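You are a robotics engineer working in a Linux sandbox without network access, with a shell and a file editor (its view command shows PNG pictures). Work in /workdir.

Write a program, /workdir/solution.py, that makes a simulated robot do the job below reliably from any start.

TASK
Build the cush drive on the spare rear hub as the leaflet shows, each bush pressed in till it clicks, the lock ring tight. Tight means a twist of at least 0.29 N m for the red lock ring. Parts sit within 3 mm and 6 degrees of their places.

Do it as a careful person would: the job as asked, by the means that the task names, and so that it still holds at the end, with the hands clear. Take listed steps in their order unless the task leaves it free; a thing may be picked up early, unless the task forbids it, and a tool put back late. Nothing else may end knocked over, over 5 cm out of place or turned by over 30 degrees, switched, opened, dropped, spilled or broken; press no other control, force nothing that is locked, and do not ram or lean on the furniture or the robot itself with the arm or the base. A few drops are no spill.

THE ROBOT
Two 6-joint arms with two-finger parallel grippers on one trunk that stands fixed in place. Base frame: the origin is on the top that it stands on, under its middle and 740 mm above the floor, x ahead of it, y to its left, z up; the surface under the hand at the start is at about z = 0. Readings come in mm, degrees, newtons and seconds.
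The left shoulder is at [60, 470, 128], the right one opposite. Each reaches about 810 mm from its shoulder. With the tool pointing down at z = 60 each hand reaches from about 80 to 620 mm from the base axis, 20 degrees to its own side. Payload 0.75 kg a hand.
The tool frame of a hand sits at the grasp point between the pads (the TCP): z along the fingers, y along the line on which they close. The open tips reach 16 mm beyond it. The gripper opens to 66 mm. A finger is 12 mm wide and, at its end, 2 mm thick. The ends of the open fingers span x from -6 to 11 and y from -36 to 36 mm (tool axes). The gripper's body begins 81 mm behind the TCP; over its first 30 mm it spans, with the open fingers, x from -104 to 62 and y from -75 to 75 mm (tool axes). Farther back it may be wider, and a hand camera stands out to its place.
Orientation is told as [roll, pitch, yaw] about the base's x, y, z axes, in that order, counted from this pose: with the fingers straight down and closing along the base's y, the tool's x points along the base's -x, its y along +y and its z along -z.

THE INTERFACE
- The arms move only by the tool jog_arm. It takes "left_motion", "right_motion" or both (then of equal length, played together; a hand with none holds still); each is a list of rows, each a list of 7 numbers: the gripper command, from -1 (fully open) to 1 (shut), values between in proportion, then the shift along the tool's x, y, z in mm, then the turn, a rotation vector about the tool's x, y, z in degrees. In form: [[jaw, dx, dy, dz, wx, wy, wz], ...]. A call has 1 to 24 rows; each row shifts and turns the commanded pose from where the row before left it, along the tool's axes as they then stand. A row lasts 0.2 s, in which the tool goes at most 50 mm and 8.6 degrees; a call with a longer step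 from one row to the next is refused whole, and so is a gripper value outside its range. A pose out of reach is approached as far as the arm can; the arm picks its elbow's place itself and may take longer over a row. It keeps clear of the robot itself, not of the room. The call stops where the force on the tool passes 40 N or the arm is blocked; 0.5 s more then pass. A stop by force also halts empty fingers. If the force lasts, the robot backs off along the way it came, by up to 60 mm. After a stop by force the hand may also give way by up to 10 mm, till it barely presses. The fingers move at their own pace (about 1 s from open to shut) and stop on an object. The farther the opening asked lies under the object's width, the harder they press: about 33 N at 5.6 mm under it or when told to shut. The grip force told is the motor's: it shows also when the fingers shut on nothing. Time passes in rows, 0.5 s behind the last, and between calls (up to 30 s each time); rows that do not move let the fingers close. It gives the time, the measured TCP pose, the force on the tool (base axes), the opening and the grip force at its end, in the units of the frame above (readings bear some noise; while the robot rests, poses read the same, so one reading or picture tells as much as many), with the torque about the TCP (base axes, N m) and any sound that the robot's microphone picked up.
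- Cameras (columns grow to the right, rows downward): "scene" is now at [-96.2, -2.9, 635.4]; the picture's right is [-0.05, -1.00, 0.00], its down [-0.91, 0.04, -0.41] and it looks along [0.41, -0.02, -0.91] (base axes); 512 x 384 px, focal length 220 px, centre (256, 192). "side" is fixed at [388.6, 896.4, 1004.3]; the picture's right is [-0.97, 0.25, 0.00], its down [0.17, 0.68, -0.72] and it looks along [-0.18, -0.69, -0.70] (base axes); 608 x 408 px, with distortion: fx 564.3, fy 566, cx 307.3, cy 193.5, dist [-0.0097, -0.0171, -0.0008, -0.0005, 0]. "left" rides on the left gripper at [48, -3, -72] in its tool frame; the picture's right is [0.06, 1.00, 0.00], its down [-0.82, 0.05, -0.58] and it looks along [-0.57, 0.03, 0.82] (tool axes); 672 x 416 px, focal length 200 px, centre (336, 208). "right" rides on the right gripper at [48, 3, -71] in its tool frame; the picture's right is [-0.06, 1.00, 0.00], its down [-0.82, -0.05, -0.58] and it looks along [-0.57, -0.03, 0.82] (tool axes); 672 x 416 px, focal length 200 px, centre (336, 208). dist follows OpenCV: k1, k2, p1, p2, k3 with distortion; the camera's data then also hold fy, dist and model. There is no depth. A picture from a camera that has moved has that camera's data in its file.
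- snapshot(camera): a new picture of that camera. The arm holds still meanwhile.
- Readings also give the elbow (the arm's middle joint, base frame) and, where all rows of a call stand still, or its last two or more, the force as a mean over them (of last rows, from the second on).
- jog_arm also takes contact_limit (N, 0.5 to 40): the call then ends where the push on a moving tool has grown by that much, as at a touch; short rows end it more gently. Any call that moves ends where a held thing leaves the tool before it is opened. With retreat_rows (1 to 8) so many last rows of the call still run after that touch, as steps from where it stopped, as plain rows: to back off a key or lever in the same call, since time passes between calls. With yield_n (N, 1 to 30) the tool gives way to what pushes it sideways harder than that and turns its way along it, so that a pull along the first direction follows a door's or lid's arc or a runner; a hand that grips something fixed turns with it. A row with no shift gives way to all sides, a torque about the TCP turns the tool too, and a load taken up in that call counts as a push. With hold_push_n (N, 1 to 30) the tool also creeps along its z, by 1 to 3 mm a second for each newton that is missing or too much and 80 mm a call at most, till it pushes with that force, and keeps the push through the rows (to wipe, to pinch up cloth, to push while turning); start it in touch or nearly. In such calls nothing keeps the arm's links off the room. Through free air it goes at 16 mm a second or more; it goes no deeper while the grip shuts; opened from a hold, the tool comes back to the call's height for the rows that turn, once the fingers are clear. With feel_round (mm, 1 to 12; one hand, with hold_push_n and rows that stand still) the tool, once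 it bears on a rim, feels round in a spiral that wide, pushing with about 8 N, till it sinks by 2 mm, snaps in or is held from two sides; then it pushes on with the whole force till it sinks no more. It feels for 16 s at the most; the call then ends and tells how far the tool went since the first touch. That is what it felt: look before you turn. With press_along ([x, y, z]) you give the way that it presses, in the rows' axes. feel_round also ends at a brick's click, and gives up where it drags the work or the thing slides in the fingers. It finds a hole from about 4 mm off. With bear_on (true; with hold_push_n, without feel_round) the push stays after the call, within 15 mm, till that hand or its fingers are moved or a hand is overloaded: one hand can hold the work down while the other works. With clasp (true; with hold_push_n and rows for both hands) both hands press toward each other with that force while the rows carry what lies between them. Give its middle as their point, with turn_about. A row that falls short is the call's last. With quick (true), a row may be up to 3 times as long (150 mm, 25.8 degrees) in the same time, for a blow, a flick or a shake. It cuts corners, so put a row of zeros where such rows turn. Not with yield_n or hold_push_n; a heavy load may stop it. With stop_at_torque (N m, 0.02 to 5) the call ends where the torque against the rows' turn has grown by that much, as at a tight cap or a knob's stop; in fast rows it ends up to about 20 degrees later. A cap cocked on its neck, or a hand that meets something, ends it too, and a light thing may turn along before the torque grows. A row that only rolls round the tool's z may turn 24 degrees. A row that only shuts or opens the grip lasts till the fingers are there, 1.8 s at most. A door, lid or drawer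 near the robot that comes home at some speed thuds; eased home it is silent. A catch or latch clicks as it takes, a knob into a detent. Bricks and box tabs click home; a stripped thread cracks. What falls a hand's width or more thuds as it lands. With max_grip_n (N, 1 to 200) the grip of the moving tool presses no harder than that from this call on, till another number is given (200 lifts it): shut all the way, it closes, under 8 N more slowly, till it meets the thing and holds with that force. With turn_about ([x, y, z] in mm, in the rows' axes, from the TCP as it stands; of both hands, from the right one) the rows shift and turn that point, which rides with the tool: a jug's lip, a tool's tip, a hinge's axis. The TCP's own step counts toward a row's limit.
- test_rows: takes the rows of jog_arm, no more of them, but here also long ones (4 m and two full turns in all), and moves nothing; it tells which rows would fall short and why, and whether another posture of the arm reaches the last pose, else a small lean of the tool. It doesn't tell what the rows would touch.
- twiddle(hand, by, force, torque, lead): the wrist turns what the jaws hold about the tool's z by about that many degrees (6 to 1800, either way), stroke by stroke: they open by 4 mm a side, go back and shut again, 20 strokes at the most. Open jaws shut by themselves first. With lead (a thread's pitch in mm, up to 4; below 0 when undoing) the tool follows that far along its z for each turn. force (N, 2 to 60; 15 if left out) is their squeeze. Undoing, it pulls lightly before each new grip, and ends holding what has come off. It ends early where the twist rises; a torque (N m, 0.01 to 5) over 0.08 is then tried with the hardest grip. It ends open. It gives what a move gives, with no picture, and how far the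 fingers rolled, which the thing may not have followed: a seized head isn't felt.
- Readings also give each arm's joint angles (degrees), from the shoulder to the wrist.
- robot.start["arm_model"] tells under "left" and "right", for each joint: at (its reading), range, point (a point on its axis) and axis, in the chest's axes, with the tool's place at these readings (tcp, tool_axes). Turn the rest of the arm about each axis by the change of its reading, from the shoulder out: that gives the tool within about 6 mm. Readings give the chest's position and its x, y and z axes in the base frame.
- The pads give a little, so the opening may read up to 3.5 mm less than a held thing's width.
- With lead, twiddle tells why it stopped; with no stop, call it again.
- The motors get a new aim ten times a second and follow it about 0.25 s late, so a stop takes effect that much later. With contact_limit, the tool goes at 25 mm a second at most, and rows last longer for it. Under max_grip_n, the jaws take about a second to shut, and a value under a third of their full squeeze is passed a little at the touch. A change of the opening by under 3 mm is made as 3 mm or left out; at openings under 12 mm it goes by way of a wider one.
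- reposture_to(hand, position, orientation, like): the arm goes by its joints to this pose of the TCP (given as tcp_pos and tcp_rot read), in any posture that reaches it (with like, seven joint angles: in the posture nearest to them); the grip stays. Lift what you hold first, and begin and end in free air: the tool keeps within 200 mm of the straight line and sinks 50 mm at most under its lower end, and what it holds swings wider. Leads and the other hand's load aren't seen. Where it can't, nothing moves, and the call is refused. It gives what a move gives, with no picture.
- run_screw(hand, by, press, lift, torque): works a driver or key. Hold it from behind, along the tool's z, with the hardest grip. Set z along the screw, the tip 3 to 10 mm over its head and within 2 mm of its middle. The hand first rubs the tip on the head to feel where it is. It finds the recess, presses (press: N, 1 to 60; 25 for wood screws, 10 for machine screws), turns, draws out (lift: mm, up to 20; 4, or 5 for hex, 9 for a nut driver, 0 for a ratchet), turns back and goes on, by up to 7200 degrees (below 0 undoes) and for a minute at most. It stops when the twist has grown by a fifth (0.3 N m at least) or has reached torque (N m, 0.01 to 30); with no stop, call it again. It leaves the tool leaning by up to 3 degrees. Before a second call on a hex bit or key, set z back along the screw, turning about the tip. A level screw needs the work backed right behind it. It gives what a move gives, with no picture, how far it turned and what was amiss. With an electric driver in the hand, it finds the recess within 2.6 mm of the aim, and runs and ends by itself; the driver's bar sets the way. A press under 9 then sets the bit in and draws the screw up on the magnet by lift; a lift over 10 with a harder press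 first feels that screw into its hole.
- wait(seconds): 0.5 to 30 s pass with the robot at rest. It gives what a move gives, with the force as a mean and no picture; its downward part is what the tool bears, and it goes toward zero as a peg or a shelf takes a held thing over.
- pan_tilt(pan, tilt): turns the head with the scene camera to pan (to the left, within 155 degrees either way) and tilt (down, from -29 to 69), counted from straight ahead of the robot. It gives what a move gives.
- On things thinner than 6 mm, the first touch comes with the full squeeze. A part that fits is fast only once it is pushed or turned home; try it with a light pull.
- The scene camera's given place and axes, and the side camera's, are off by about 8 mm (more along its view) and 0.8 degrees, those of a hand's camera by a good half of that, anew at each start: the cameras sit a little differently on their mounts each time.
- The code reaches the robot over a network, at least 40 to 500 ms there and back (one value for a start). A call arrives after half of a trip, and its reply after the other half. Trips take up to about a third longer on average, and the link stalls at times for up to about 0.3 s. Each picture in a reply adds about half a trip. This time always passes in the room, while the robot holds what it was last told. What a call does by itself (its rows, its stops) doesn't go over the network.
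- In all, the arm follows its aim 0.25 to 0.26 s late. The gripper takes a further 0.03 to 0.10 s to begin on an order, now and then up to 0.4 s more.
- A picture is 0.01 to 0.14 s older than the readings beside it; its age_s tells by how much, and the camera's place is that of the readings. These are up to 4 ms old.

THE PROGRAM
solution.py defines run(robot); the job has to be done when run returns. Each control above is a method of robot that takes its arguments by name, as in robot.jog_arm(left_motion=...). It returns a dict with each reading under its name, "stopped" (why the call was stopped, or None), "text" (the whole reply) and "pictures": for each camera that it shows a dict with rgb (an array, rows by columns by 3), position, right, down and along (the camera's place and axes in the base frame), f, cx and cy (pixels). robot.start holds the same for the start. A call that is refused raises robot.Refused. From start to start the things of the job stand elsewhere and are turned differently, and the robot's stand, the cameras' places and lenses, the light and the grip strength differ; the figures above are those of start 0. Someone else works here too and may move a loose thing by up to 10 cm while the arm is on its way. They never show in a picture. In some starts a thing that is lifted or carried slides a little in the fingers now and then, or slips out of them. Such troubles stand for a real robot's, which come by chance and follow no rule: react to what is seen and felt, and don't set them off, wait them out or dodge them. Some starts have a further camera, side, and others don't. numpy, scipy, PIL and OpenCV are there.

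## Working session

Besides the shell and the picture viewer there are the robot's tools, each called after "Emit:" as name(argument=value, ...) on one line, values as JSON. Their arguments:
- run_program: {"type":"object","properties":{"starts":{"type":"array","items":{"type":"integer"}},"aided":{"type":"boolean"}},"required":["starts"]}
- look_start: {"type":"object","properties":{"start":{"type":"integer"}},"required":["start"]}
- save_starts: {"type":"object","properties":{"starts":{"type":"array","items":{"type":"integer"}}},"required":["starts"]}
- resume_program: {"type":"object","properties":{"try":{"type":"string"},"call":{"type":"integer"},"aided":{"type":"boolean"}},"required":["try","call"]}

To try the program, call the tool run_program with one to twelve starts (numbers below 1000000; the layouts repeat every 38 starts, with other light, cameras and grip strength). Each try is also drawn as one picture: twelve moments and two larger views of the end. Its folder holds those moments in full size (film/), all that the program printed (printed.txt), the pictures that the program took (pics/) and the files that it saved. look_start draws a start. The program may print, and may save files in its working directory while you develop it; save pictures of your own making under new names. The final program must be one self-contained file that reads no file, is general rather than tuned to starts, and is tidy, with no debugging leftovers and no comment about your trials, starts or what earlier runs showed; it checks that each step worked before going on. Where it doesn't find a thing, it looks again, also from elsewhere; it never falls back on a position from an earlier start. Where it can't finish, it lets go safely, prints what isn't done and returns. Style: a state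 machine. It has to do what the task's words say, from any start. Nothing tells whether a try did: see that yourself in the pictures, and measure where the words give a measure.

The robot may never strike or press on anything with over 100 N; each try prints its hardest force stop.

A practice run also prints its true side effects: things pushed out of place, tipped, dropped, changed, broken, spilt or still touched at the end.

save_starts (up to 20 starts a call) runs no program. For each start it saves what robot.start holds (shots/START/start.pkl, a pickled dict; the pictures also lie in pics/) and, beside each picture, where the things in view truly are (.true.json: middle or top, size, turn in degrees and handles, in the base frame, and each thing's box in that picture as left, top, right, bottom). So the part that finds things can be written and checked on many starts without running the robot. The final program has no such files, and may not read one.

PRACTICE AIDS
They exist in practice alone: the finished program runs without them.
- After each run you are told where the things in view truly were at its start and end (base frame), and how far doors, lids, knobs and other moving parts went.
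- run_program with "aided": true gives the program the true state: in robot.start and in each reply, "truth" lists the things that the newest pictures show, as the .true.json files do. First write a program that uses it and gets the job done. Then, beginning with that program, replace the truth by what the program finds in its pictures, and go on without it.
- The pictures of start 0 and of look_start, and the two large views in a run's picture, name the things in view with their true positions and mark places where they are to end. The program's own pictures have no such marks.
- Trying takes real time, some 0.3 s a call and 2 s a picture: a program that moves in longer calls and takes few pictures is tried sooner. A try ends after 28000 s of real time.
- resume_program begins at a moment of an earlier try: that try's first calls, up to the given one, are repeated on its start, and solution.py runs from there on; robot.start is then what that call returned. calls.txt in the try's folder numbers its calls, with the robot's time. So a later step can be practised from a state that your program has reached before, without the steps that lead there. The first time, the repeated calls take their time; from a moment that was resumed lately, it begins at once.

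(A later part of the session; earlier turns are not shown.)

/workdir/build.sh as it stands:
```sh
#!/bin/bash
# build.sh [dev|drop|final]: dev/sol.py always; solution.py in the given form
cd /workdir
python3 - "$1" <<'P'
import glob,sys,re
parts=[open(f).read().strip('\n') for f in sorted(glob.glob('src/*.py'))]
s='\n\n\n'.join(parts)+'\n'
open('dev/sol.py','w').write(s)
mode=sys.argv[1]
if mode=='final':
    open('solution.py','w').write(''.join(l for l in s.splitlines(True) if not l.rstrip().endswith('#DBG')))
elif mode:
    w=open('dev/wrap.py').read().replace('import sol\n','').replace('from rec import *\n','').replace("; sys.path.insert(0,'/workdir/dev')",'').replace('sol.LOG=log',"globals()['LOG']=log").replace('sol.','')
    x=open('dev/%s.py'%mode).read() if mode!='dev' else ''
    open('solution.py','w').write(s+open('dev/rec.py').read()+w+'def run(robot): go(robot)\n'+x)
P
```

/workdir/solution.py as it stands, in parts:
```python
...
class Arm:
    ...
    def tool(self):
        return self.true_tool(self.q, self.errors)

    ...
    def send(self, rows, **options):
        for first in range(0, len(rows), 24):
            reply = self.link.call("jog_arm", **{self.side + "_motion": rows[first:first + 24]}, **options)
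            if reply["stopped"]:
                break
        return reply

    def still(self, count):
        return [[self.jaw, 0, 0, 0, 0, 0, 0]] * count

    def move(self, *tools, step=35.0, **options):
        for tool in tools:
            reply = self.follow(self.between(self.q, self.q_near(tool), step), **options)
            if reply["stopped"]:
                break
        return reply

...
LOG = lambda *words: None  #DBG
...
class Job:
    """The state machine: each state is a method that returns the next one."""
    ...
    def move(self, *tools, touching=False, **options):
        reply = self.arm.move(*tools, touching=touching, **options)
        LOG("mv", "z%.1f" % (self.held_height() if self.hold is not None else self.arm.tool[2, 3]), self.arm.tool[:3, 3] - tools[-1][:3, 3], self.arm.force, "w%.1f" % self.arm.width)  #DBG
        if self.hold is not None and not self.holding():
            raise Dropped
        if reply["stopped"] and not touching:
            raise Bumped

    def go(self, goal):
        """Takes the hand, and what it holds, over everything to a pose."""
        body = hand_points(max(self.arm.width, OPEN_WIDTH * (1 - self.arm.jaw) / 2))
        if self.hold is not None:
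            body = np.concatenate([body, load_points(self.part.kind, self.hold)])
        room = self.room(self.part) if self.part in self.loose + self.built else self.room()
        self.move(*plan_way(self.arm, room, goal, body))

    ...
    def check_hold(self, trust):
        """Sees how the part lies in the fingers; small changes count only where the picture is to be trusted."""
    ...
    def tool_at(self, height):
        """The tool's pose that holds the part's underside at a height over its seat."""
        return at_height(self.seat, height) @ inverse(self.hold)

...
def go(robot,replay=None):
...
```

```bash
cd /workdir && ./ev 029; ./lg 029_start20 | grep -n -E "== (press_in|take_back)|felt|  >>|seat|plan|^\[[0-9]+\] mv z(9[0-9]|8[0-9]|7[0-9])\." | sed -n 1,90p | cut -c1-190
```

```text
16 snaps 5 press 2 lower 5 twist 0.23 0.51 z 103.16 turn 1093 take_b0@80 SLID@81 take_b0@110 SLID@111 
17 snaps 5 press 2 lower 5 twist 0.1 0.41 0.62 z 103.35 turn 1091 take_b4@213 take_b4@247 
18 snaps 5 press 2 lower 5 twist 0.06 0.4 0.54 z 103.33 turn 1097 SLID@170 
19 snaps 5 press 4 lower 5 twist 0.05 0.38 0.63 z 102.82 turn 1092 take_b0@80 
20 snaps 5 press 3 lower 5 twist 0.13 0.41 0.6 z 106.76 103.82 turn 1075 take_b4@224 take_b4@258 SLID@259 take_b4@289 SLID@290 take_b4@319 SLID@320 take_b4@349 SLID@350 
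21 snaps 5 press 1 lower 5 twist 0.33 0.43 0.6 z 105.83 104.63 turn 1064 take_b4@203 SLID@204 
22 snaps 5 press 2 lower 5 twist 0.36 0.43 0.63 z 103.35 turn 1117 take_b2@158 
23 snaps 5 press 4 lower 5 twist 0.43 0.46 0.53 z 104.14 turn 1073 SLID@211 
24 snaps 5 press 2 lower 5 twist 0.37 0.48 0.57 z 102.82 turn 1100 
25 snaps 5 press 2 lower 5 twist 0.31 0.46 0.56 z 103.53 turn 1109 
26 snaps 5 press 2 lower 5 twist 0.17 0.52 z 103.94 turn 1088 take_b1@117 SLID@118 
27 snaps 5 press 4 lower 5 twist 0.3 0.46 0.59 z 103.26 turn 1120 take_b3@203 SLID@204 SLID@399 
22:[55] plan orange bush [187.8 234.74 0.] cost 4.7 ('left', 0)
25:[62] mv z81.4 [3.97 -1.49 3.42] [0.2 -0.9 3.2] w66.0
37:[71] seat [251.15 83.93 62.] cost 6.4
41:[75] == press_in 0 t=101
42:[76] mv z91.3 [1.9 -0.87 -0.66] [0.8 -2.7 2.8] w24.8
43:[77] mv z84.3 [0.22 0.96 -0.68] [1.4 -2.6 2.9] w24.8
44:[78] mv z80.1 [-0.03 1. -0.86] [0.9 -1.3 3.1] w24.8
46:[80] felt [0.35 0.34 0.73] [-8. 2.5 2.5] 28.9 False
66:[98] plan orange bush [257.54 215.1 0.] cost 5.2 ('left', 0)
68:[101] mv z78.9 [1.33 2.8 0.91] [1.1 -1.3 3.1] w66.0
80:[110] seat [303.8 96.26 62.] cost 5.5
84:[114] == press_in 1 t=155
85:[115] mv z93.2 [-0.36 -1.03 1.15] [1.8 -2.2 3.] w23.1
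86:[116] mv z85.0 [-1.5 1.18 -0.03] [1.7 -2.9 3.2] w23.1
87:[117] mv z81.6 [-0.26 -0.38 0.57] [1. -2.5 3.1] w23.1
89:[118] felt [0.32 0.39 -0.91] [-1.8 0. 3.2] 26.9 True
96:[123] plan orange bush [389.05 181.66 0.] cost 5.5 ('left', 0)
98:[126] mv z76.7 [1.28 -3.29 -1.33] [1.6 -1.2 3.3] w65.6
111:[138] seat [246.61 30.04 62.] cost 8.6
115:[142] == press_in 2 t=188
116:[143] mv z91.2 [2.22 1.18 -0.79] [0.1 -3.1 2.5] w24.5
117:[144] mv z82.4 [0.96 0.42 -2.57] [1.8 -2. 2.9] w24.5
118:[145] mv z79.4 [0.88 0.53 -1.57] [1.6 -2.3 3.3] w24.5
120:[146] felt [-0.41 -0.48 -1.12] [-0.4 0.7 1.] 28.6 True
127:[151] plan orange bush [432.55 66.6 0.] cost 5.9 ('left', 0)
129:[154] mv z78.9 [2.14 -2.14 0.93] [1.8 -2. 4.4] w66.0
141:[163] seat [331.8 50. 62.] cost 8.3
145:[167] == press_in 3 t=225
146:[168] mv z90.4 [1.11 -0.1 -1.63] [1.2 -2.5 2.3] w24.8
147:[169] mv z84.3 [0.72 -1.38 -0.71] [1.3 -1.7 3.2] w27.5
148:[170] mv z80.2 [-0.17 0.23 -0.8] [6.5 -11.9 1.3] w28.6
150:[172] felt [1.2 -0.44 0.25] [-1.4 3.2 7.3] 28.6 False
170:[190] plan orange bush [164.57 30.47 0.] cost 8.7 ('right', 0)
173:[197] mv z77.0 [-0.89 1.7 -1.04] [0.1 2.4 3.1] w66.0
187:[212] seat [296.46 9.07 62.] cost 9.0
191:[218] == press_in 4 t=305
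192:[219] mv z94.4 [1.42 0.81 2.43] [7.5 15.3 3.1] w23.1
193:[220] mv z84.1 [-1.09 0.56 -0.86] [-1. -5.4 -0.9] w25.5
194:[221] mv z84.1 [1.75 -0.07 3.1] [5.7 12.2 0.7] w26.9
196:[223] felt [3.74 3.01 13.86] [-5.1 -11.5 4.8] 26.9 False
198:[224] == take_back 4 t=329
202:[225] seat [203.46 -270.36 0.] cost 1.3
208:[233] plan orange bush [203.46 -270.36 0.] cost 5.8 ('right', 0)
210:[236] mv z78.3 [-0.11 1.09 0.27] [2. 1.6 2.3] w65.6
223:[248] seat [296.46 9.07 62.] cost 7.0
227:[252] == press_in 4 t=359
228:[253] mv z91.5 [-0.24 -0.31 -0.53] [7.4 16.2 2.3] w24.8
229:[254] mv z85.6 [-0.37 -0.85 0.59] [7.7 16.2 2.3] w26.9
230:[255] mv z81.5 [-0.57 0.42 0.53] [7.6 16. 2.1] w28.6
232:[257] felt [0.99 2.12 11.85] [-7.7 -10.8 -0.8] 26.9 False
234:[258] == take_back 4 t=382
239:[259] seat [203.46 -270.36 0.] cost 1.4
245:[267] plan orange bush [203.46 -270.36 0.] cost 5.8 ('right', 0)
247:[270] mv z77.3 [0.17 -0.92 -0.71] [0.6 2. 2.8] w65.6
259:[279] seat [296.46 9.07 62.] cost 5.2
263:[283] == press_in 4 t=409
264:[284] mv z90.9 [0.52 -0.08 -1.08] [8.2 15.7 2.4] w24.5
265:[285] mv z84.7 [0.28 -0.23 -0.32] [0.5 0.6 -3.1] w27.5
266:[286] mv z82.4 [0.94 -0.16 1.44] [6.3 15. 1.1] w28.6
268:[288] felt [1.39 2.04 12.1] [-6.9 -11.7 3.9] 26.9 False
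270:[289] == take_back 4 t=432
275:[290] seat [203.46 -270.36 0.] cost 1.6
281:[298] plan orange bush [203.46 -270.36 0.] cost 5.8 ('right', 0)
283:[301] mv z78.1 [0.54 0.58 0.09] [3.4 4.7 -1.6] w66.0
295:[310] seat [296.46 9.07 62.] cost 5.7
299:[314] == press_in 4 t=461
300:[315] mv z92.7 [0.1 0.03 0.75] [8.3 15.4 3.1] w24.1
301:[316] mv z81.7 [0.53 -0.96 -3.28] [0.7 2.7 3.4] w26.5
302:[317] mv z80.1 [0.34 0.84 -0.94] [2.7 4.4 -1.6] w27.5
304:[318] felt [4.24 4.23 12.48] [-3.8 -12.1 4.4] 26.9 False
305:[319] mv z99.9 [-4.41 0.95 -14.21] [-6.8 -13.4 -4.5] w26.9
306:[319] == take_back 4 t=483
311:[320] seat [203.46 -270.36 0.] cost 1.3
317:[328] plan orange bush [203.46 -270.36 0.] cost 5.8 ('right', 0)
319:[331] mv z79.9 [0.99 0.38 1.88] [2.2 1.1 3.3] w65.6
331:[340] seat [296.46 9.07 62.] cost 6.1
335:[344] == press_in 4 t=510
336:[345] mv z94.0 [0.06 0.06 2.01] [7.1 14.3 2.1] w24.8
337:[346] mv z82.9 [-0.1 -0.62 -2.05] [7.6 16.2 1.8] w26.9
338:[347] mv z82.9 [-0.09 -0.62 1.95] [5.4 10.5 0.9] w28.6
340:[348] felt [0.78 -5.01 8.5] [-1.5 -2.4 1.6] 27.9 False
342:[349] == take_back 4 t=525
347:[350] seat [203.46 -270.36 0.] cost 1.7
353:[358] plan orange bush [203.46 -270.36 0.] cost 5.8 ('right', 0)
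355:[361] mv z78.4 [-0.17 0.28 0.37] [0.3 1.5 1.7] w66.0
368:[373] seat [296.46 9.07 62.] cost 7.4
372:[377] == press_in 4 t=555
373:[378] mv z98.0 [1.63 1.13 6.06] [7.4 16.4 2.8] w24.8
374:[379] mv z87.8 [0.96 -0.35 2.87] [6.8 12.4 1.1] w26.5
375:[380] mv z78.4 [0.32 -0.51 -2.61] [-3. -7.4 -1.5] w28.6
```

```bash
cd /workdir && cat dev/t38.py; cat dev/t51.py; cat dev/vw.py; cat dev/ed.py; ls runs | sed 's/_start.*//' | uniq -c | tail -15
```

```text
from vw import *
import re
def vec(t): return np.array([float(x) for x in t.replace(',',' ').split()])
ims=[]
for run in sys.argv[1:]:
    V,hub,C=views_of(run);C=[c for c in C if c[0]!='cal'];first=set()
    for n,c in enumerate(C):
        if c[1].get('feel_round')!=3: continue
        m=max(k for k in V if k<n);v=V[m];a=v.arm
        tool=lambda i:a.true_tool(joints(a.side,read_pose(C[i][2],a.side)),a.errors)
        P=apply(hub,five_places());i=np.argmin(np.linalg.norm(P-apply(v.tool,[2,0,30]),axis=1));K=P[i]
        first.add(i)
        ax=rot_z(heading(v.tool[:,0]))
        hold=inverse(v.tool)@pose(apply(v.tool,[2,0,13])-UP*22,ax)
        hold=fit_held(v,BUSH,hold,[5,1,5,.7,3,1e-3],.88).frame;hold=fit_held(v,BUSH,hold,[5,1,5,.7,3,1e-3],.88).frame
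        w=copy.copy(v);w.hide_solid(apply(v.tool@hold,np.concatenate(rims((0,0),16,(0,27)))));w.hidden=w.hidden|(cv2.dilate(np.uint8(BUSH.layers(v)[0]>40),np.ones((5,5)))>0)
        w.hide_solid(np.concatenate(rims(hub[:3,3],10,(77,100,143))))
        F=pose(K,hub[:3,:3]);E=carried(inverse(F)@hub,HUB_EDGES)
        f=fit_model(w,[w.grey],lambda e:E,F,[3,3,2,.5,.5,.5],(5,3,2,2))
        d=f.frame[:3,3]-K
        went=vec(re.search(r'first touch: \[(.*?)\]',C[n][2]['text']).group(1))
        b=(tool(n-1)@hold)[:3,3]
        print(run[4:],n,a.side[0],'tilt%3.0f'%math.degrees(math.asin(v.tool[2,0])),'q3 %3.0f'%joints(a.side,v.tool)[2],'pocket',np.round(d@ax,1),'%.2f'%f.share,'bush-belief',np.round((b-K)@ax,1),'bush-seen',np.round((b-K-d)@ax,1)[:2],'touch',np.round((tool(n)[:3,3]-went-tool(n-1)[:3,3]+b-K-d)@ax,1),'went',np.round(went@ax,1),'w',C[n-1][2][a.side+'_gripper_width'])
        if went[2]<-2.1 and went[2]>-9: ims.append(draw(w,[(f.frame,E,(0,255,0))],K,110,2))
show(ims,4)
import re,sys,glob,numpy as np
for f in sorted(glob.glob('/workdir/runs/%s*/log.txt'%sys.argv[1])):
    L=open(f).read().split('\n')
    for i,l in enumerate(L):
        if '== press_in' in l:
            o=f.split('/')[3][9:]+l.split()[0]
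            for m in L[i+1:i+9]:
                g=re.search(r'mv z(\S+) \[(.*?)\] \[(.*?)\] w(\S+)',m)
                if g and 'felt' not in o:
                    e=np.array(g.group(2).split(),float);o+=' z%.0f e%.1f w%s |'%(float(g.group(1)),np.hypot(*e[:2]),g.group(4))
                g=re.search(r'the (left|right): \[(.*?)\]',m)
                if g: e=np.array(g.group(2).split(','),float);o+=' %s went %.1f %.1f %s%s'%(g.group(1)[0],np.hypot(*e[:2]),e[2],'snap '*('snap' in m),'sank'*('sank' in m))
                g=re.search(r'felt \[(.*?)\] \[.*?\] (\S+)',m)
                if g: o+=' felt %.0f w%s'%(float(g.group(1).split()[2]),g.group(2))
            print(o)
import sys,glob,os; sys.path.insert(0,'/workdir/dev')
from sol import *
from rec import *
class L_: pass
def views_of(run):
    C=load(run);link=L_();link.reply=C[0][2]
    arms={s:Arm(link,s) for s in ('left','right')}
    cal=[c for c in C if c[0]=='cal'][-1]
    for s in arms: arms[s].errors=cal[1][s]
    d=sorted(glob.glob(f'/workdir/runs/{run}*'))[-1]
    out={};last=C[0][2];n=0
    for name,kw,r in C[1:]:
        if name=='cal': continue
        n+=1
        if name=='snapshot':
            s=kw['camera']
            if s not in arms: out[n]=View(r['pictures'][s]);out[n].side=s;out[n].truth=r.get('truth');continue
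            a=arms[s];link.reply=last;link.picture=lambda c:r['pictures'][c]
            v=a.look();v.w=last[s+'_gripper_width'];v.side=s;v.truth=r.get('truth');v.arm=a;out[n]=v
        elif 'left_tcp_pos' in r: last=r
    return out,cal[2],C
def draw(v,items,centre=None,half=90,sc=4,gamma=.7):
    """items: (frame,edges,colour)"""
    im=(255*(v.rgb/255.)**gamma).astype(np.uint8)
    c=np.round(v.project(centre)).astype(int);x0=int(np.clip(c[0]-half,0,im.shape[1]-2*half));y0=int(np.clip(c[1]-half,0,im.shape[0]-2*half))
    im=cv2.resize(im[y0:y0+2*half,x0:x0+2*half],None,fx=sc,fy=sc,interpolation=cv2.INTER_CUBIC)
    for T,e,col in items:
        px=v.project(apply(T,e.points if hasattr(e,'points') else e));ok=v.shows(px)
        for p,k in zip(px,ok):
            q=(p-[x0,y0]+.5)*sc-.5
            if k: cv2.circle(im,(int(round(q[0])),int(round(q[1]))),1,col,-1)
    return cv2.rotate(im,cv2.ROTATE_180) if v.side in('left','right') else im
def show(ims,cols,out='/workdir/pics/m.png'):
    h=max(i.shape[0] for i in ims);w=max(i.shape[1] for i in ims);rows=-(-len(ims)//cols)
    M=np.zeros((rows*h,cols*w,3),np.uint8)
    for k,i in enumerate(ims):
        r,c=divmod(k,cols);M[r*h:r*h+i.shape[0],c*w:c*w+i.shape[1]]=i
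    cv2.imwrite(out,M[...,::-1])
def rect(v,c,z,half,step,g=10):
    im=v.from_above(v.rgb,(c[0]-half,c[1]-half),(c[0]+half,c[1]+half),z,step).copy()
    im=(255*(im/255.)**.7).astype(np.uint8)
    for r in np.arange(g,half,g): cv2.circle(im,(int(half/step),)*2,int(round(r/step)),(0,255,255),1,cv2.LINE_AA)
    return im
def sub(p,*pairs):
    s=open('/workdir/src/'+p).read()
    for a,b in pairs:
        assert s.count(a)==1,(p,a,s.count(a))
        s=s.replace(a,b)
    open('/workdir/src/'+p,'w').write(s)
def method(p,name,text):
    import re
    s=open('/workdir/src/'+p).read()
    m=re.search(r'^( *)def %s\(.*?\n(?=\n+(?:\1|)\S|\Z)'%name,s,re.S|re.M)
    assert m,name
    open('/workdir/src/'+p,'w').write(s[:m.start()]+text.strip('\n')+'\n'+s[m.end():])
      1 015
      1 016
      1 017
      1 018
      1 019
      1 020
      1 021
      1 022
      1 023
      1 024
      1 025
     12 026
      6 027
     10 028
     12 029
```

```bash
cd /workdir/dev && export OMP_NUM_THREADS=1 && ../build.sh && python3 t38.py 029_start20 029_start17 029_start16 2>&1 | cut -c1-200; python3 t51.py 029 | cut -c1-150
```

```text
start20 79 l tilt -0 q3  86 pocket [0.1 0.1 0.3] 0.93 bush-belief [ 0.7 -0.6  2.7] bush-seen [ 0.6 -0.7] touch [  0.3  -0.8 -15. ] went [-0.2 -0.6 -0.2] w 24.8
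start20 118 l tilt  0 q3  81 pocket [0.3 0.1 0.1] 0.93 bush-belief [-0.3  0.2  4.2] bush-seen [-0.6  0.1] touch [-0.5 -0.5 -0.5] went [  0.8   0.2 -15.9] w 23.1
start20 146 l tilt  1 q3  71 pocket [-0.  -0.1 -0.4] 0.91 bush-belief [-0.9 -0.4  2.3] bush-seen [-0.9 -0.4] touch [  0.   -0.1 -14.4] went [ 0.4 -0.5 -1.5] w 24.5
start20 171 l tilt  0 q3  65 pocket [ 0.2  0.2 -0.6] 0.86 bush-belief [0.1 0.2 3.8] bush-seen [-0.  0.] touch [  0.8  -0.1 -13.4] went [-0.6  1.  -0.4] w 28.6
start20 222 r tilt  1 q3  45 pocket [-0.1 -0.2  0.1] 0.87 bush-belief [0.5 1.6 5.8] bush-seen [0.6 1.9] touch [-0.2  2.8 -0.4] went [ 0.   0.5 -2.2] w 26.9
start20 256 r tilt  1 q3  42 pocket [ 0.  -0.1 -0.4] 0.86 bush-belief [-0.5 -0.3  3.5] bush-seen [-0.5 -0.2] touch [-0.5 -0.2  0.3] went [-1.1  0.9 -3.9] w 28.6
start20 287 r tilt  1 q3  43 pocket [-0.3 -0.   0.7] 0.83 bush-belief [0.3 0.8 4.8] bush-seen [0.5 0.8] touch [ 0.6  1.  -0.9] went [-0.2 -0.5 -3.4] w 28.6
start20 318 r tilt  1 q3  44 pocket [ 0.  -0.3 -0.1] 0.84 bush-belief [-0.8  0.3  2.2] bush-seen [-0.8  0.6] touch [-2.4  1.  -0.2] went [ 1.   2.8 -3. ] w 27.5
start20 348 r tilt  0 q3  45 pocket [ 0.3 -0.4 -0.6] 0.84 bush-belief [ 0.6 -0.2  5.2] bush-seen [0.3 0.2] touch [-0.3  0.1  0.6] went [ 6.3 -1.8 -7.2] w 28.6
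start20 381 r tilt  1 q3  44 pocket [ 0.3 -0.3 -0.7] 0.87 bush-belief [0.8 0.  0.7] bush-seen [0.5 0.4] touch [  0.3   0.4 -14.2] went [ 0.  -0.4 -0.6] w 28.6
start17 79 l tilt -0 q3  43 pocket [ 0.2 -0.  -0.1] 0.81 bush-belief [0.1 0.3 0.7] bush-seen [-0.1  0.4] touch [-0.1  0.4  0.6] went [  0.6  -0.8 -14.5] w 26.6
start17 118 l tilt -0 q3  42 pocket [0.5 0.3 0. ] 0.89 bush-belief [1.5 0.4 3.1] bush-seen [1.  0.1] touch [  1.    0.4 -14.3] went [-0.1 -0.4 -0.8] w 25.6
start17 146 r tilt 11 q3  75 pocket [0.1 0.4 0.2] 0.89 bush-belief [-0.2 -0.5  5.4] bush-seen [-0.4 -0.9] touch [ -0.2  -1.5 -13.1] went [ 0.7 -0.1 -1. ] w 28.7
start17 171 r tilt  1 q3  81 pocket [ 0.  -0.   0.2] 0.85 bush-belief [0.5 0.2 4.6] bush-seen [0.5 0.2] touch [0.8 0.1 1. ] went [  0.2  -0.1 -14.4] w 28.9
start17 212 r tilt  1 q3  64 pocket [-0.2 -0.1  0.4] 0.71 bush-belief [-0.8  0.1  3.3] bush-seen [-0.6  0.1] touch [-0.4  0.4  1.7] went [ 3.1 -0.7 -2.8] w 26.8
start17 246 r tilt  1 q3  65 pocket [0.1 0.1 0.5] 0.70 bush-belief [ 0.3 -0.2  6.3] bush-seen [ 0.2 -0.3] touch [ 0.8 -0.5  0.9] went [ 2.9 -0.9 -7.2] w 28.2
start17 280 r tilt  1 q3  65 pocket [ 0.  -0.1  0.4] 0.70 bush-belief [ 0.6 -0.4  4. ] bush-seen [ 0.6 -0.4] touch [  1.3  -0.7 -13.1] went [-0.2  0.1 -1. ] w 26.8
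start16 79 l tilt  0 q3  88 pocket [0.  0.2 0.4] 0.80 bush-belief [-0.5 -0.8  3.2] bush-seen [-0.5 -0.9] touch [-0.5 -0.9 -0. ] went [ 4.1  0.7 -8.2] w 26.6
start16 109 l tilt  1 q3  88 pocket [ 0.  -0.1  0.4] 0.76 bush-belief [ 0.7 -0.9  2.9] bush-seen [ 0.7 -0.7] touch [ 0.4 -0.6 -0.3] went [-3.1  1.3 -5.3] w 28.5
start16 139 l tilt  1 q3  88 pocket [0.3 0.1 0.5] 0.76 bush-belief [ 0.9 -0.9  3.1] bush-seen [ 0.6 -1. ] touch [ 0.5 -0.9 -0.5] went [  0.3   0.6 -15.6] w 27.7
start16 168 l tilt -0 q3  84 pocket [-0.  -0.2 -0.4] 0.90 bush-belief [0.3 0.9 2.5] bush-seen [0.3 1.1] touch [ -0.1   0.5 -14.5] went [ 1.5 -0.5 -0.1] w 23.6
start16 207 l tilt  0 q3  76 pocket [ 0.2 -0.5  0.1] 0.89 bush-belief [ 0.8 -1.5  4.8] bush-seen [ 0.6 -1.1] touch [  0.8   0.2 -14.6] went [ 0.1 -0.6 -1. ] w 25.1
start16 237 l tilt  1 q3  67 pocket [-0.4 -0.1 -0.6] 0.87 bush-belief [-0.6  0.   3.7] bush-seen [-0.2  0.1] touch [ 1.4 -2.7  0.9] went [ -0.3   3.4 -15. ] w 26.6
start16 278 l tilt  1 q3  63 pocket [-0.1 -0.3 -0.4] 0.84 bush-belief [-0.8 -0.3  2.5] bush-seen [-0.7 -0. ] touch [1.4 0.1 0.3] went [ -0.5  -0.4 -15.4] w 27.0
16[75] z94 e0.7 w23.6 | z85 e0.9 w25.1 | z80 e1.2 w26.6 | l went 4.2 -8.2 sank felt 7 w26.6
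16[105] z94 e2.7 w25.1 | z86 e0.9 w26.6 | z80 e0.8 w28.5 | l went 3.3 -5.3 sank felt 10 w27.4
16[135] z93 e1.4 w24.7 | z85 e1.4 w26.2 | z80 e0.9 w27.7 | l went 0.6 -15.6 snap sank felt -1 w28.1
16[164] z93 e2.0 w23.6 | z85 e1.1 w23.6 | z79 e0.5 w23.6 | l went 1.6 -0.1  felt 0 w26.6
16[203] z89 e1.5 w25.1 | z84 e1.5 w25.1 | z82 e1.2 w25.1 | l went 0.6 -1.0 snap sank felt -1 w28.9
16[233] z92 e0.7 w23.6 | z84 e1.5 w25.5 | z81 e0.3 w26.6 | l went 3.4 -15.0 sank felt 1 w26.6
16[274] z89 e0.7 w23.9 | z84 e0.9 w26.6 | z79 e1.2 w27.0 | l went 0.6 -15.4 snap sank felt -1 w27.0
17[75] z93 e1.2 w23.9 | z84 e1.1 w25.4 | z78 e0.4 w26.6 | l went 1.0 -14.5 sank felt 1 w26.8
17[114] z93 e1.1 w25.6 | z88 e1.0 w25.6 | z80 e1.1 w25.6 | l went 0.4 -0.8 snap sank felt -0 w28.7
17[142] z91 e0.2 w25.7 | z84 e0.1 w28.6 | z82 e0.7 w28.7 | r went 0.7 -1.0 snap sank felt 0 w28.7
17[167] z91 e1.0 w25.7 | z83 e0.2 w28.6 | z81 e0.3 w28.9 | r went 0.2 -14.4 sank felt 1 w28.9
17[208] z88 e2.4 w24.4 | z81 e0.7 w26.6 | z81 e0.7 w26.8 | r went 3.1 -2.8 sank felt 15 w26.8
17[242] z91 e0.6 w25.2 | z85 e1.1 w27.8 | z82 e0.5 w28.2 | r went 3.0 -7.2 sank felt 8 w28.0
17[276] z91 e1.1 w23.9 | z87 e1.4 w25.8 | z80 e0.3 w26.8 | r went 0.2 -1.0 snap sank felt 0 w26.8
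18[75] z92 e0.9 w25.1 | z83 e0.4 w25.1 | z80 e0.3 w25.1 | l went 0.2 -2.0 snap sank felt -2 w28.6
18[100] z93 e1.1 w24.8 | z91 e1.2 w24.8 | z77 e1.2 w27.5 | l went 0.3 -1.6 snap sank felt -1 w28.6
18[128] z92 e0.3 w23.2 | z84 e1.0 w25.4 | z80 e0.7 w26.7 | r went 0.5 -0.1  felt 1 w26.7
18[170] z92 e0.9 w23.2 | z86 e0.5 w25.1 | z81 e0.4 w26.7 | r went 0.8 -16.1 snap sank felt -1 w26.7
18[195] z92 e1.1 w24.6 | z85 e0.8 w26.7 | z80 e0.9 w28.4 | r went 0.0 0.1  felt 2 w28.4
19[75] z93 e1.0 w24.3 | z87 e0.6 w24.3 | z82 e0.6 w24.3 | l went 1.3 -6.3 sank felt 9 w24.0
19[105] z95 e0.7 w24.0 | z82 e1.1 w24.0 | z82 e0.5 w24.0 | l went 1.2 -0.2  felt 1 w26.7
19[147] z92 e0.6 w24.6 | z85 e1.0 w24.6 | z79 e1.3 w24.6 | l went 3.4 -17.3 snap sank felt -1 w27.0
19[175] z92 e0.7 w24.3 | z84 e0.1 w25.8 | z79 e0.5 w26.7 | r went 1.0 -14.7 sank felt 1 w26.7
19[220] z96 e1.4 w25.2 | z85 e0.7 w26.4 | z78 e1.2 w27.9 | l went 1.8 -14.6 sank felt 0 w27.0
19[265] z92 e0.7 w24.0 | z87 e1.0 w25.8 | z81 e1.1 w27.0 | r went 0.5 -14.4 sank felt 1 w27.0
20[75] z91 e2.1 w24.8 | z84 e1.0 w24.8 | z80 e1.0 w24.8 | l went 0.6 -0.2  felt 1 w28.9
20[114] z93 e1.1 w23.1 | z85 e1.9 w23.1 | z82 e0.5 w23.1 | l went 0.8 -15.9 snap sank felt -1 w26.9
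20[142] z91 e2.5 w24.5 | z82 e1.0 w24.5 | z79 e1.0 w24.5 | l went 0.6 -1.5 snap sank felt -1 w28.6
20[167] z90 e1.1 w24.8 | z84 e1.6 w27.5 | z80 e0.3 w28.6 | l went 1.2 -0.4  felt 0 w28.6
20[218] z94 e1.6 w23.1 | z84 e1.2 w25.5 | z84 e1.8 w26.9 | r went 0.5 -2.2  felt 14 w26.9
20[252] z92 e0.4 w24.8 | z86 e0.9 w26.9 | z82 e0.7 w28.6 | r went 1.4 -3.9  felt 12 w26.9
20[283] z91 e0.5 w24.5 | z85 e0.4 w27.5 | z82 e1.0 w28.6 | r went 0.5 -3.4  felt 12 w26.9
20[314] z93 e0.1 w24.1 | z82 e1.1 w26.5 | z80 e0.9 w27.5 | r went 2.9 -3.0  felt 12 w26.9
20[344] z94 e0.1 w24.8 | z83 e0.6 w26.9 | z83 e0.6 w28.6 | r went 6.5 -7.2 sank felt 8 w27.9
20[377] z98 e2.0 w24.8 | z88 e1.0 w26.5 | z78 e0.6 w28.6 | r went 0.4 -0.6  felt 0 w28.6
21[80] z95 e2.0 w24.8 | z84 e0.6 w24.8 | z80 e0.7 w24.8 | l went 1.0 -1.1 snap sank felt 1 w28.9
21[105] z94 e0.5 w24.7 | z85 e0.5 w24.7 | z81 e0.9 w24.7 | l went 0.9 -15.0 sank felt 0 w28.2
21[143] z91 e0.8 w23.9 | z84 e0.5 w26.5 | z78 e0.4 w27.8 | l went 0.3 -0.9 snap sank felt -0 w27.8
21[170] z92 e1.4 w23.1 | z84 e1.0 w23.1 | z81 e0.4 w23.1 | l went 0.6 -0.8 snap sank felt -0 w26.9
21[198] z95 e0.8 w23.1 | z82 e1.2 w25.0 | z81 e1.0 w26.7 | r went 3.3 -8.9 sank felt 8 w26.8
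21[228] z92 e3.3 w23.1 | z85 e0.8 w25.4 | z82 e0.7 w26.7 | r went 1.2 -1.3 snap sank felt -0 w26.8
22[79] z94 e0.5 w24.3 | z85 e0.2 w24.3 | z80 e0.9 w24.3 | l went 1.2 -1.0  felt -1 w27.0
22[123] z96 e1.2 w24.5 | z84 e0.7 w26.5 | z80 e0.6 w28.7 | l went 0.9 -1.2 snap sank felt -1 w28.7
22[153] z93 e1.7 w24.5 | z83 e0.8 w24.5 | z81 e1.3 w24.5 | l went 5.3 -5.7 sank felt 9 w24.5
22[184] z93 e1.3 w24.1 | z84 e1.0 w24.1 | z81 e0.7 w24.1 | l went 0.2 -1.1  felt -1 w27.0
22[229] z94 e1.4 w23.1 | z82 e0.6 w23.1 | z80 e1.0 w23.1 | r went 0.7 -0.9 snap sank felt -1 w27.0
22[258] z94 e0.8 w22.8 | z88 e0.9 w24.1 | z79 e1.2 w26.7 | r went 0.9 -15.9 snap sank felt -0 w26.7
23[78] z94 e1.3 w23.6 | z82 e0.8 w25.1 | z82 e0.3 w27.0 | l went 0.9 -15.9 snap sank felt -0 w27.0
23[103] z94 e1.2 w23.6 | z83 e0.6 w23.6 | z79 e1.1 w23.6 | l went 1.1 -15.1 sank felt 0 w27.0
23[142] z95 e0.9 w24.3 | z80 e0.6 w26.6 | z79 e1.2 w28.1 | l went 2.1 -12.2 sank felt 3 w27.0
23[180] z93 e1.6 w23.2 | z83 e1.6 w23.2 | z81 e0.8 w23.2 | l went 0.7 -1.3 snap sank felt -1 w27.0
23[211] z95 e1.2 w25.1 | z82 e1.0 w26.6 | z79 e0.3 w26.6 | r went 0.1 -13.1 sank felt 1 w26.6
24[75] z92 e2.0 w22.4 | z85 e0.9 w22.4 | z79 e0.2 w22.4 | l went 1.2 -15.5 sank felt 0 w26.7
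24[110] z92 e1.5 w22.8 | z85 e0.8 w25.4 | z80 e0.9 w26.7 | l went 3.5 -13.5 sank felt 2 w26.7
24[148] z92 e2.5 w24.1 | z85 e0.9 w24.1 | z80 e0.8 w24.1 | l went 0.6 -0.8 snap sank felt -0 w28.4
24[181] z93 e0.8 w24.1 | z84 e0.2 w27.4 | z81 e1.0 w28.7 | r went 0.9 -16.2 snap sank felt -1 w28.4
24[210] z90 e2.4 w24.1 | z83 e1.5 w28.1 | z80 e0.9 w28.1 | r went 0.7 -1.3 snap sank felt 2 w28.1
25[75] z96 e0.5 w25.0 | z85 e0.4 w25.9 | z80 e0.9 w28.3 | l went 0.8 -14.7 sank felt 0 w27.8
25[115] z95 e1.6 w23.6 | z82 e0.2 w23.6 | z80 e0.2 w23.6 | l went 0.6 -1.0 snap sank felt -1 w26.6
25[140] z92 e1.3 w24.8 | z85 e0.6 w24.8 | z85 e0.8 w24.8 | l went 2.0 -9.5 sank felt 4 w26.8
25[181] z96 e1.5 w25.3 | z87 e2.0 w25.3 | z79 e0.3 w25.3 | l went 0.4 -0.9 snap sank felt -1 w28.7
25[209] z92 e0.6 w23.6 | z84 e0.4 w25.4 | z79 e0.9 w26.6 | r went 0.8 -1.1 snap sank felt -0 w26.8
26[75] z90 e1.8 w24.7 | z83 e0.7 w24.7 | z81 e0.8 w24.7 | l went 0.5 -14.1 sank felt 0 w26.8
26[112] z90 e1.3 w23.7 | z84 e0.3 w23.7 | z81 e1.1 w23.7 | l went 6.8 -7.7  felt 8 w23.7
26[142] z90 e1.0 w25.2 | z84 e1.0 w25.2 | z80 e0.8 w25.2 | l went 1.4 -17.0 snap sank felt -1 w27.8
26[169] z95 e1.3 w23.7 | z85 e0.6 w23.7 | z79 e0.4 w23.7 | l went 1.0 -1.1 snap sank felt -0 w26.8
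26[196] z91 e1.0 w23.7 | z83 e0.7 w23.7 | z81 e0.7 w23.7 | l went 2.1 -12.9 sank felt 3 w26.8
26[233] z97 e1.0 w23.7 | z82 e1.8 w25.0 | z78 e1.2 w26.8 | l went 2.8 -16.2 snap sank felt -1 w26.8
27[75] z93 e0.7 w25.2 | z84 e0.5 w25.2 | z80 e0.5 w25.2 | l went 0.9 -15.6 sank felt -1 w28.6
27[117] z94 e1.4 w25.2 | z86 e0.8 w26.9 | z82 e0.1 w28.6 | r went 3.7 -16.0 sank felt -1 w26.9
27[157] z96 e3.5 w23.5 | z86 e2.1 w23.5 | z77 e1.1 w23.5 | l went 0.7 -0.1  felt 0 w26.9
27[198] z95 e0.9 w23.8 | z80 e0.9 w25.8 | z82 e0.6 w26.9 | l went 2.0 -2.5 sank felt 13 w26.9
27[232] z90 e2.2 w23.5 | z85 e1.5 w26.2 | z81 e0.6 w26.9 | l went 0.9 -1.6 snap sank felt -1 w26.9
27[262] z93 e2.3 w23.5 | z85 e1.8 w25.2 | z82 e0.5 w26.5 | r went 0.6 -14.5 sank felt -1 w26.9
```

```bash
cd /workdir && cp solution.py dev/fallback_029.py && cat > dev/peck.py <<'E'
def press_in(self):
    arm=self.arm
    for k in range(14):
        for height in ((92,85,81) if k==0 else (90,84,80)):
            self.move(self.tool_at(height),touching=True)
        b=(arm.tool@self.hold)[:3,3]-self.seat[:3,3]
        t=self.link.reply['clock']
        arm.send(arm.still(3),hold_push_n=3,press_along=[float(v) for v in -arm.tool[2,:3]])
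        arm.aim=arm.q
        LOG('PECK',b,(arm.tool@self.hold)[:3,3]-self.seat[:3,3],arm.force,arm.width,'%.1f s'%(self.link.reply['clock']-t))
        if self.link.clicked: break
        self.move(self.tool_at(96),touching=True)
        self.check_hold(trust=False)
    return None
_old=Job.press_in
def _pi(self):
    if len(self.built)<4: return _old(self)
    self.link.clicked=False
    return press_in(self)
_pi.__name__='press_in'
Job.press_in=_pi
def run(robot): go(robot,('029_start20',218))
E
./build.sh peck; sed -n 216,222p runs/029_start20/calls.txt | cut -c1-200
```

```text
216 303.9 s jog_arm
217 304.9 s jog_arm
218 305.1 s snapshot
219 306.2 s jog_arm
220 307.3 s jog_arm
221 308.1 s jog_arm
222 326.4 s jog_arm
```

Emit:
resume_program(try="029_start20", call=218, aided=true)

```text
start 20: the program ran to its end; ended at 385 s after 84 calls; force stops 0; side effects: cd bush3 is still touched; picture: runs/030_start20/film.png
truly, at the start (base frame, mm): blue inner spacer middle [44.0, 224.0, 6.0], turned -7.0 degrees; five-pin drive flange middle [374.0, 326.0, 24.0], turned -154.0 degrees; quick-change sprocket middle [374.0, -154.0, 23.0], turned -91.0 degrees; black axle collar middle [152.0, -223.0, 10.0], turned -160.0 degrees; orange cush bush middle [256.0, 222.0, 14.0], turned -14.0 degrees; orange cush bush middle [390.0, 185.0, 14.0], turned -126.0 degrees; orange cush bush middle [167.0, 33.0, 14.0], turned 72.0 degrees; orange cush bush middle [435.0, 70.0, 14.0], turned 40.0 degrees; orange cush bush middle [186.0, 241.0, 14.0], turned -147.0 degrees; red lock ring middle [111.0, -97.0, 7.0], turned -130.0 degrees; awning hub grease tin middle [502.0, -443.0, 34.0], turned -94.0 degrees; steel drip pan middle [447.0, -434.0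, 10.0], turned -94.0 degrees; awning contact spray can middle [622.0, -447.0, 107.0], turned -94.0 degrees; steel drip pan middle [515.0, 523.0, 10.0], turned -94.0 degrees; awning chain lube can middle [690.0, 511.0, 107.0], turned -94.0 degrees
truly, at the end (base frame, mm): blue inner spacer middle [44.0, 224.0, 6.0], turned -7.0 degrees; five-pin drive flange middle [374.0, 326.0, 24.0], turned -154.0 degrees; quick-change sprocket middle [374.0, -154.0, 23.0], turned -91.0 degrees; black axle collar middle [152.0, -223.0, 10.0], turned -160.0 degrees; orange cush bush middle [304.0, 101.0, 76.0], turned -76.0 degrees; orange cush bush middle [248.0, 34.0, 76.0], turned -62.0 degrees; orange cush bush middle [301.0, 14.0, 121.0], turned -8.0 degrees; orange cush bush middle [333.0, 55.0, 76.0], turned -92.0 degrees; orange cush bush middle [251.0, 88.0, 76.0], turned -141.0 degrees; red lock ring middle [111.0, -97.0, 7.0], turned -130.0 degrees; black sprocket rest middle [374.0, -154.0, 10.0], turned -101.0 degrees; cush drive leaflet middle [631.0, 39.0, 133.0], turned -98.0 degrees; steel drip pan middle [515.0, 523.0, 10.0], turned -94.0 degrees; awning chain lube can middle [690.0, 511.0, 107.0], turned -94.0 degrees
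```

```bash
cd /workdir && ./lg 030_start20 | sed -n '/press_in 4/,$p' | grep -E "PECK|TRUE|SLID|>>|held" | cut -c1-170
```

```text
[222] PECK [2.25 0.95 22.45] [2.66 1.42 16.69] [5.8 14.6 2.2] 26.9 1.2 s
[224] held [0.49 0.02 -0.] [0.03 0.84 -0.01] share 0.40 35
[224] TRUE-belief [1.54 5.63 1.24] tilt 1 vs 0.2
[228] PECK [0.59 -0.35 16.28] [0.52 -0.33 16.04] [6.1 13.1 5.7] 26.9 1.3 s
[230] held [0.54 0.8 0.] [0.04 1.18 -0.01] share 0.48 41
[230] TRUE-belief [1.28 5.36 0.68] tilt 2 vs 0.3
[234] PECK [-0.64 1.11 25.05] [-0.82 0.99 17.47] [1.6 3.8 4.6] 26.9 1.2 s
[236] held [0.55 -0.05 -0.05] [-0.04 1. -0.01] share 0.43 37
[236] TRUE-belief [1.03 5.92 0.15] tilt 2 vs 0.2
[240] PECK [0.28 -0.1 16.11] [0.35 -0.01 16.06] [3.4 10.5 5.9] 26.9 1.3 s
[242] held [0.65 -0.49 0.02] [0.02 1.44 -0.01] share 0.47 41
[242] TRUE-belief [1.36 5.66 1.41] tilt 1 vs 0.9
[246] PECK [0.57 0.52 26.16] [0.65 2.4 23.4] [2.3 3.8 2.9] 26.9 1.3 s
[248] held [0.5 0.2 -0.03] [-0.06 0.83 -0.01] share 0.37 32
[248] TRUE-belief [1.42 5.54 -0.05] tilt 2 vs 0.3
[252] PECK [-0.24 0.79 16.78] [0.02 1.54 16.6] [4.8 11. 5.8] 26.9 1.2 s
[254] held [0.61 -0.64 0.02] [0.07 1.41 -0.01] share 0.47 41
[254] TRUE-belief [1.3 6.22 0.45] tilt 1 vs 0.4
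[258] PECK [1.57 0.13 18.3] [1.64 1.68 16.36] [3.5 7.6 7.3] 26.9 1.2 s
[260] held [0.52 -0.49 0.02] [-0.02 1.2 -0.01] share 0.45 40
[260] TRUE-belief [1.48 5.58 -0.19] tilt 1 vs 0.2
[264] PECK [-0.13 0.49 16.2] [-0.03 0.28 16.2] [0.8 -2.5 0.] 26.9 1.3 s
[266] held [0.48 1.09 0.] [-0.3 1.01 -0.02] share 0.51 44
[266] TRUE-belief [1. 5.45 -0.32] tilt 1 vs 0.3
[270] PECK [-0.89 0.22 16.21] [-0.08 0.44 15.5] [1.7 5. 16.1] 26.9 1.2 s
[272] held [-0.58 0.07 -0.01] [-0.01 -1.33 0.02] share 0.45 39
[272] TRUE-belief [1.74 6.97 0.11] tilt 0 vs 0.6
[276] PECK [-0.02 0.97 15.98] [-0.03 1.01 15.94] [6.2 12.8 5.4] 26.9 1.3 s
[278] held [-0.52 0.08 -0.02] [-0. -1.17 0.02] share 0.47 41
[278] TRUE-belief [1.89 6.44 0.31] tilt 1 vs 0.0
[282] PECK [-1.09 -0.07 16.21] [-0.95 1.9 16.02] [4.8 10.7 6.1] 26.9 1.3 s
[284] held [-0.63 -0.14 -0.03] [0.02 -1.52 0.02] share 0.46 40
[284] TRUE-belief [2.04 6.55 -0.13] tilt 0 vs 0.8
[288] PECK [-0.83 -2.34 15.16] [-0.85 -2.66 11.76] [-2.8 -6.3 -3.6] 26.9 1.3 s
[290] held [2.74 -0.49 0.09] [0.16 3.41 -0.05] share 0.38 33
[290] TRUE-belief [2.24 6.64 -0.96] tilt 3 vs 0.4
[290] SLID
[294] PECK [0.42 -0.26 20.26] [0.56 -0.13 15.24] [2.4 4.7 10.6] 26.9 1.3 s
[296] held [-0.09 1.04 -0.04] [-0.38 -0.25 0.01] share 0.43 38
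[296] TRUE-belief [1.52 6.12 0.9] tilt 1 vs 0.5
[300] PECK [0.08 1.24 17.82] [0.25 1.84 15.56] [5. 9.8 2.8] 26.9 1.2 s
[302] held [-0.06 0.11 -0.04] [-0.11 -0.19 0.] share 0.46 41
[302] TRUE-belief [2.05 6.41 1.66] tilt 1 vs 1.3
```

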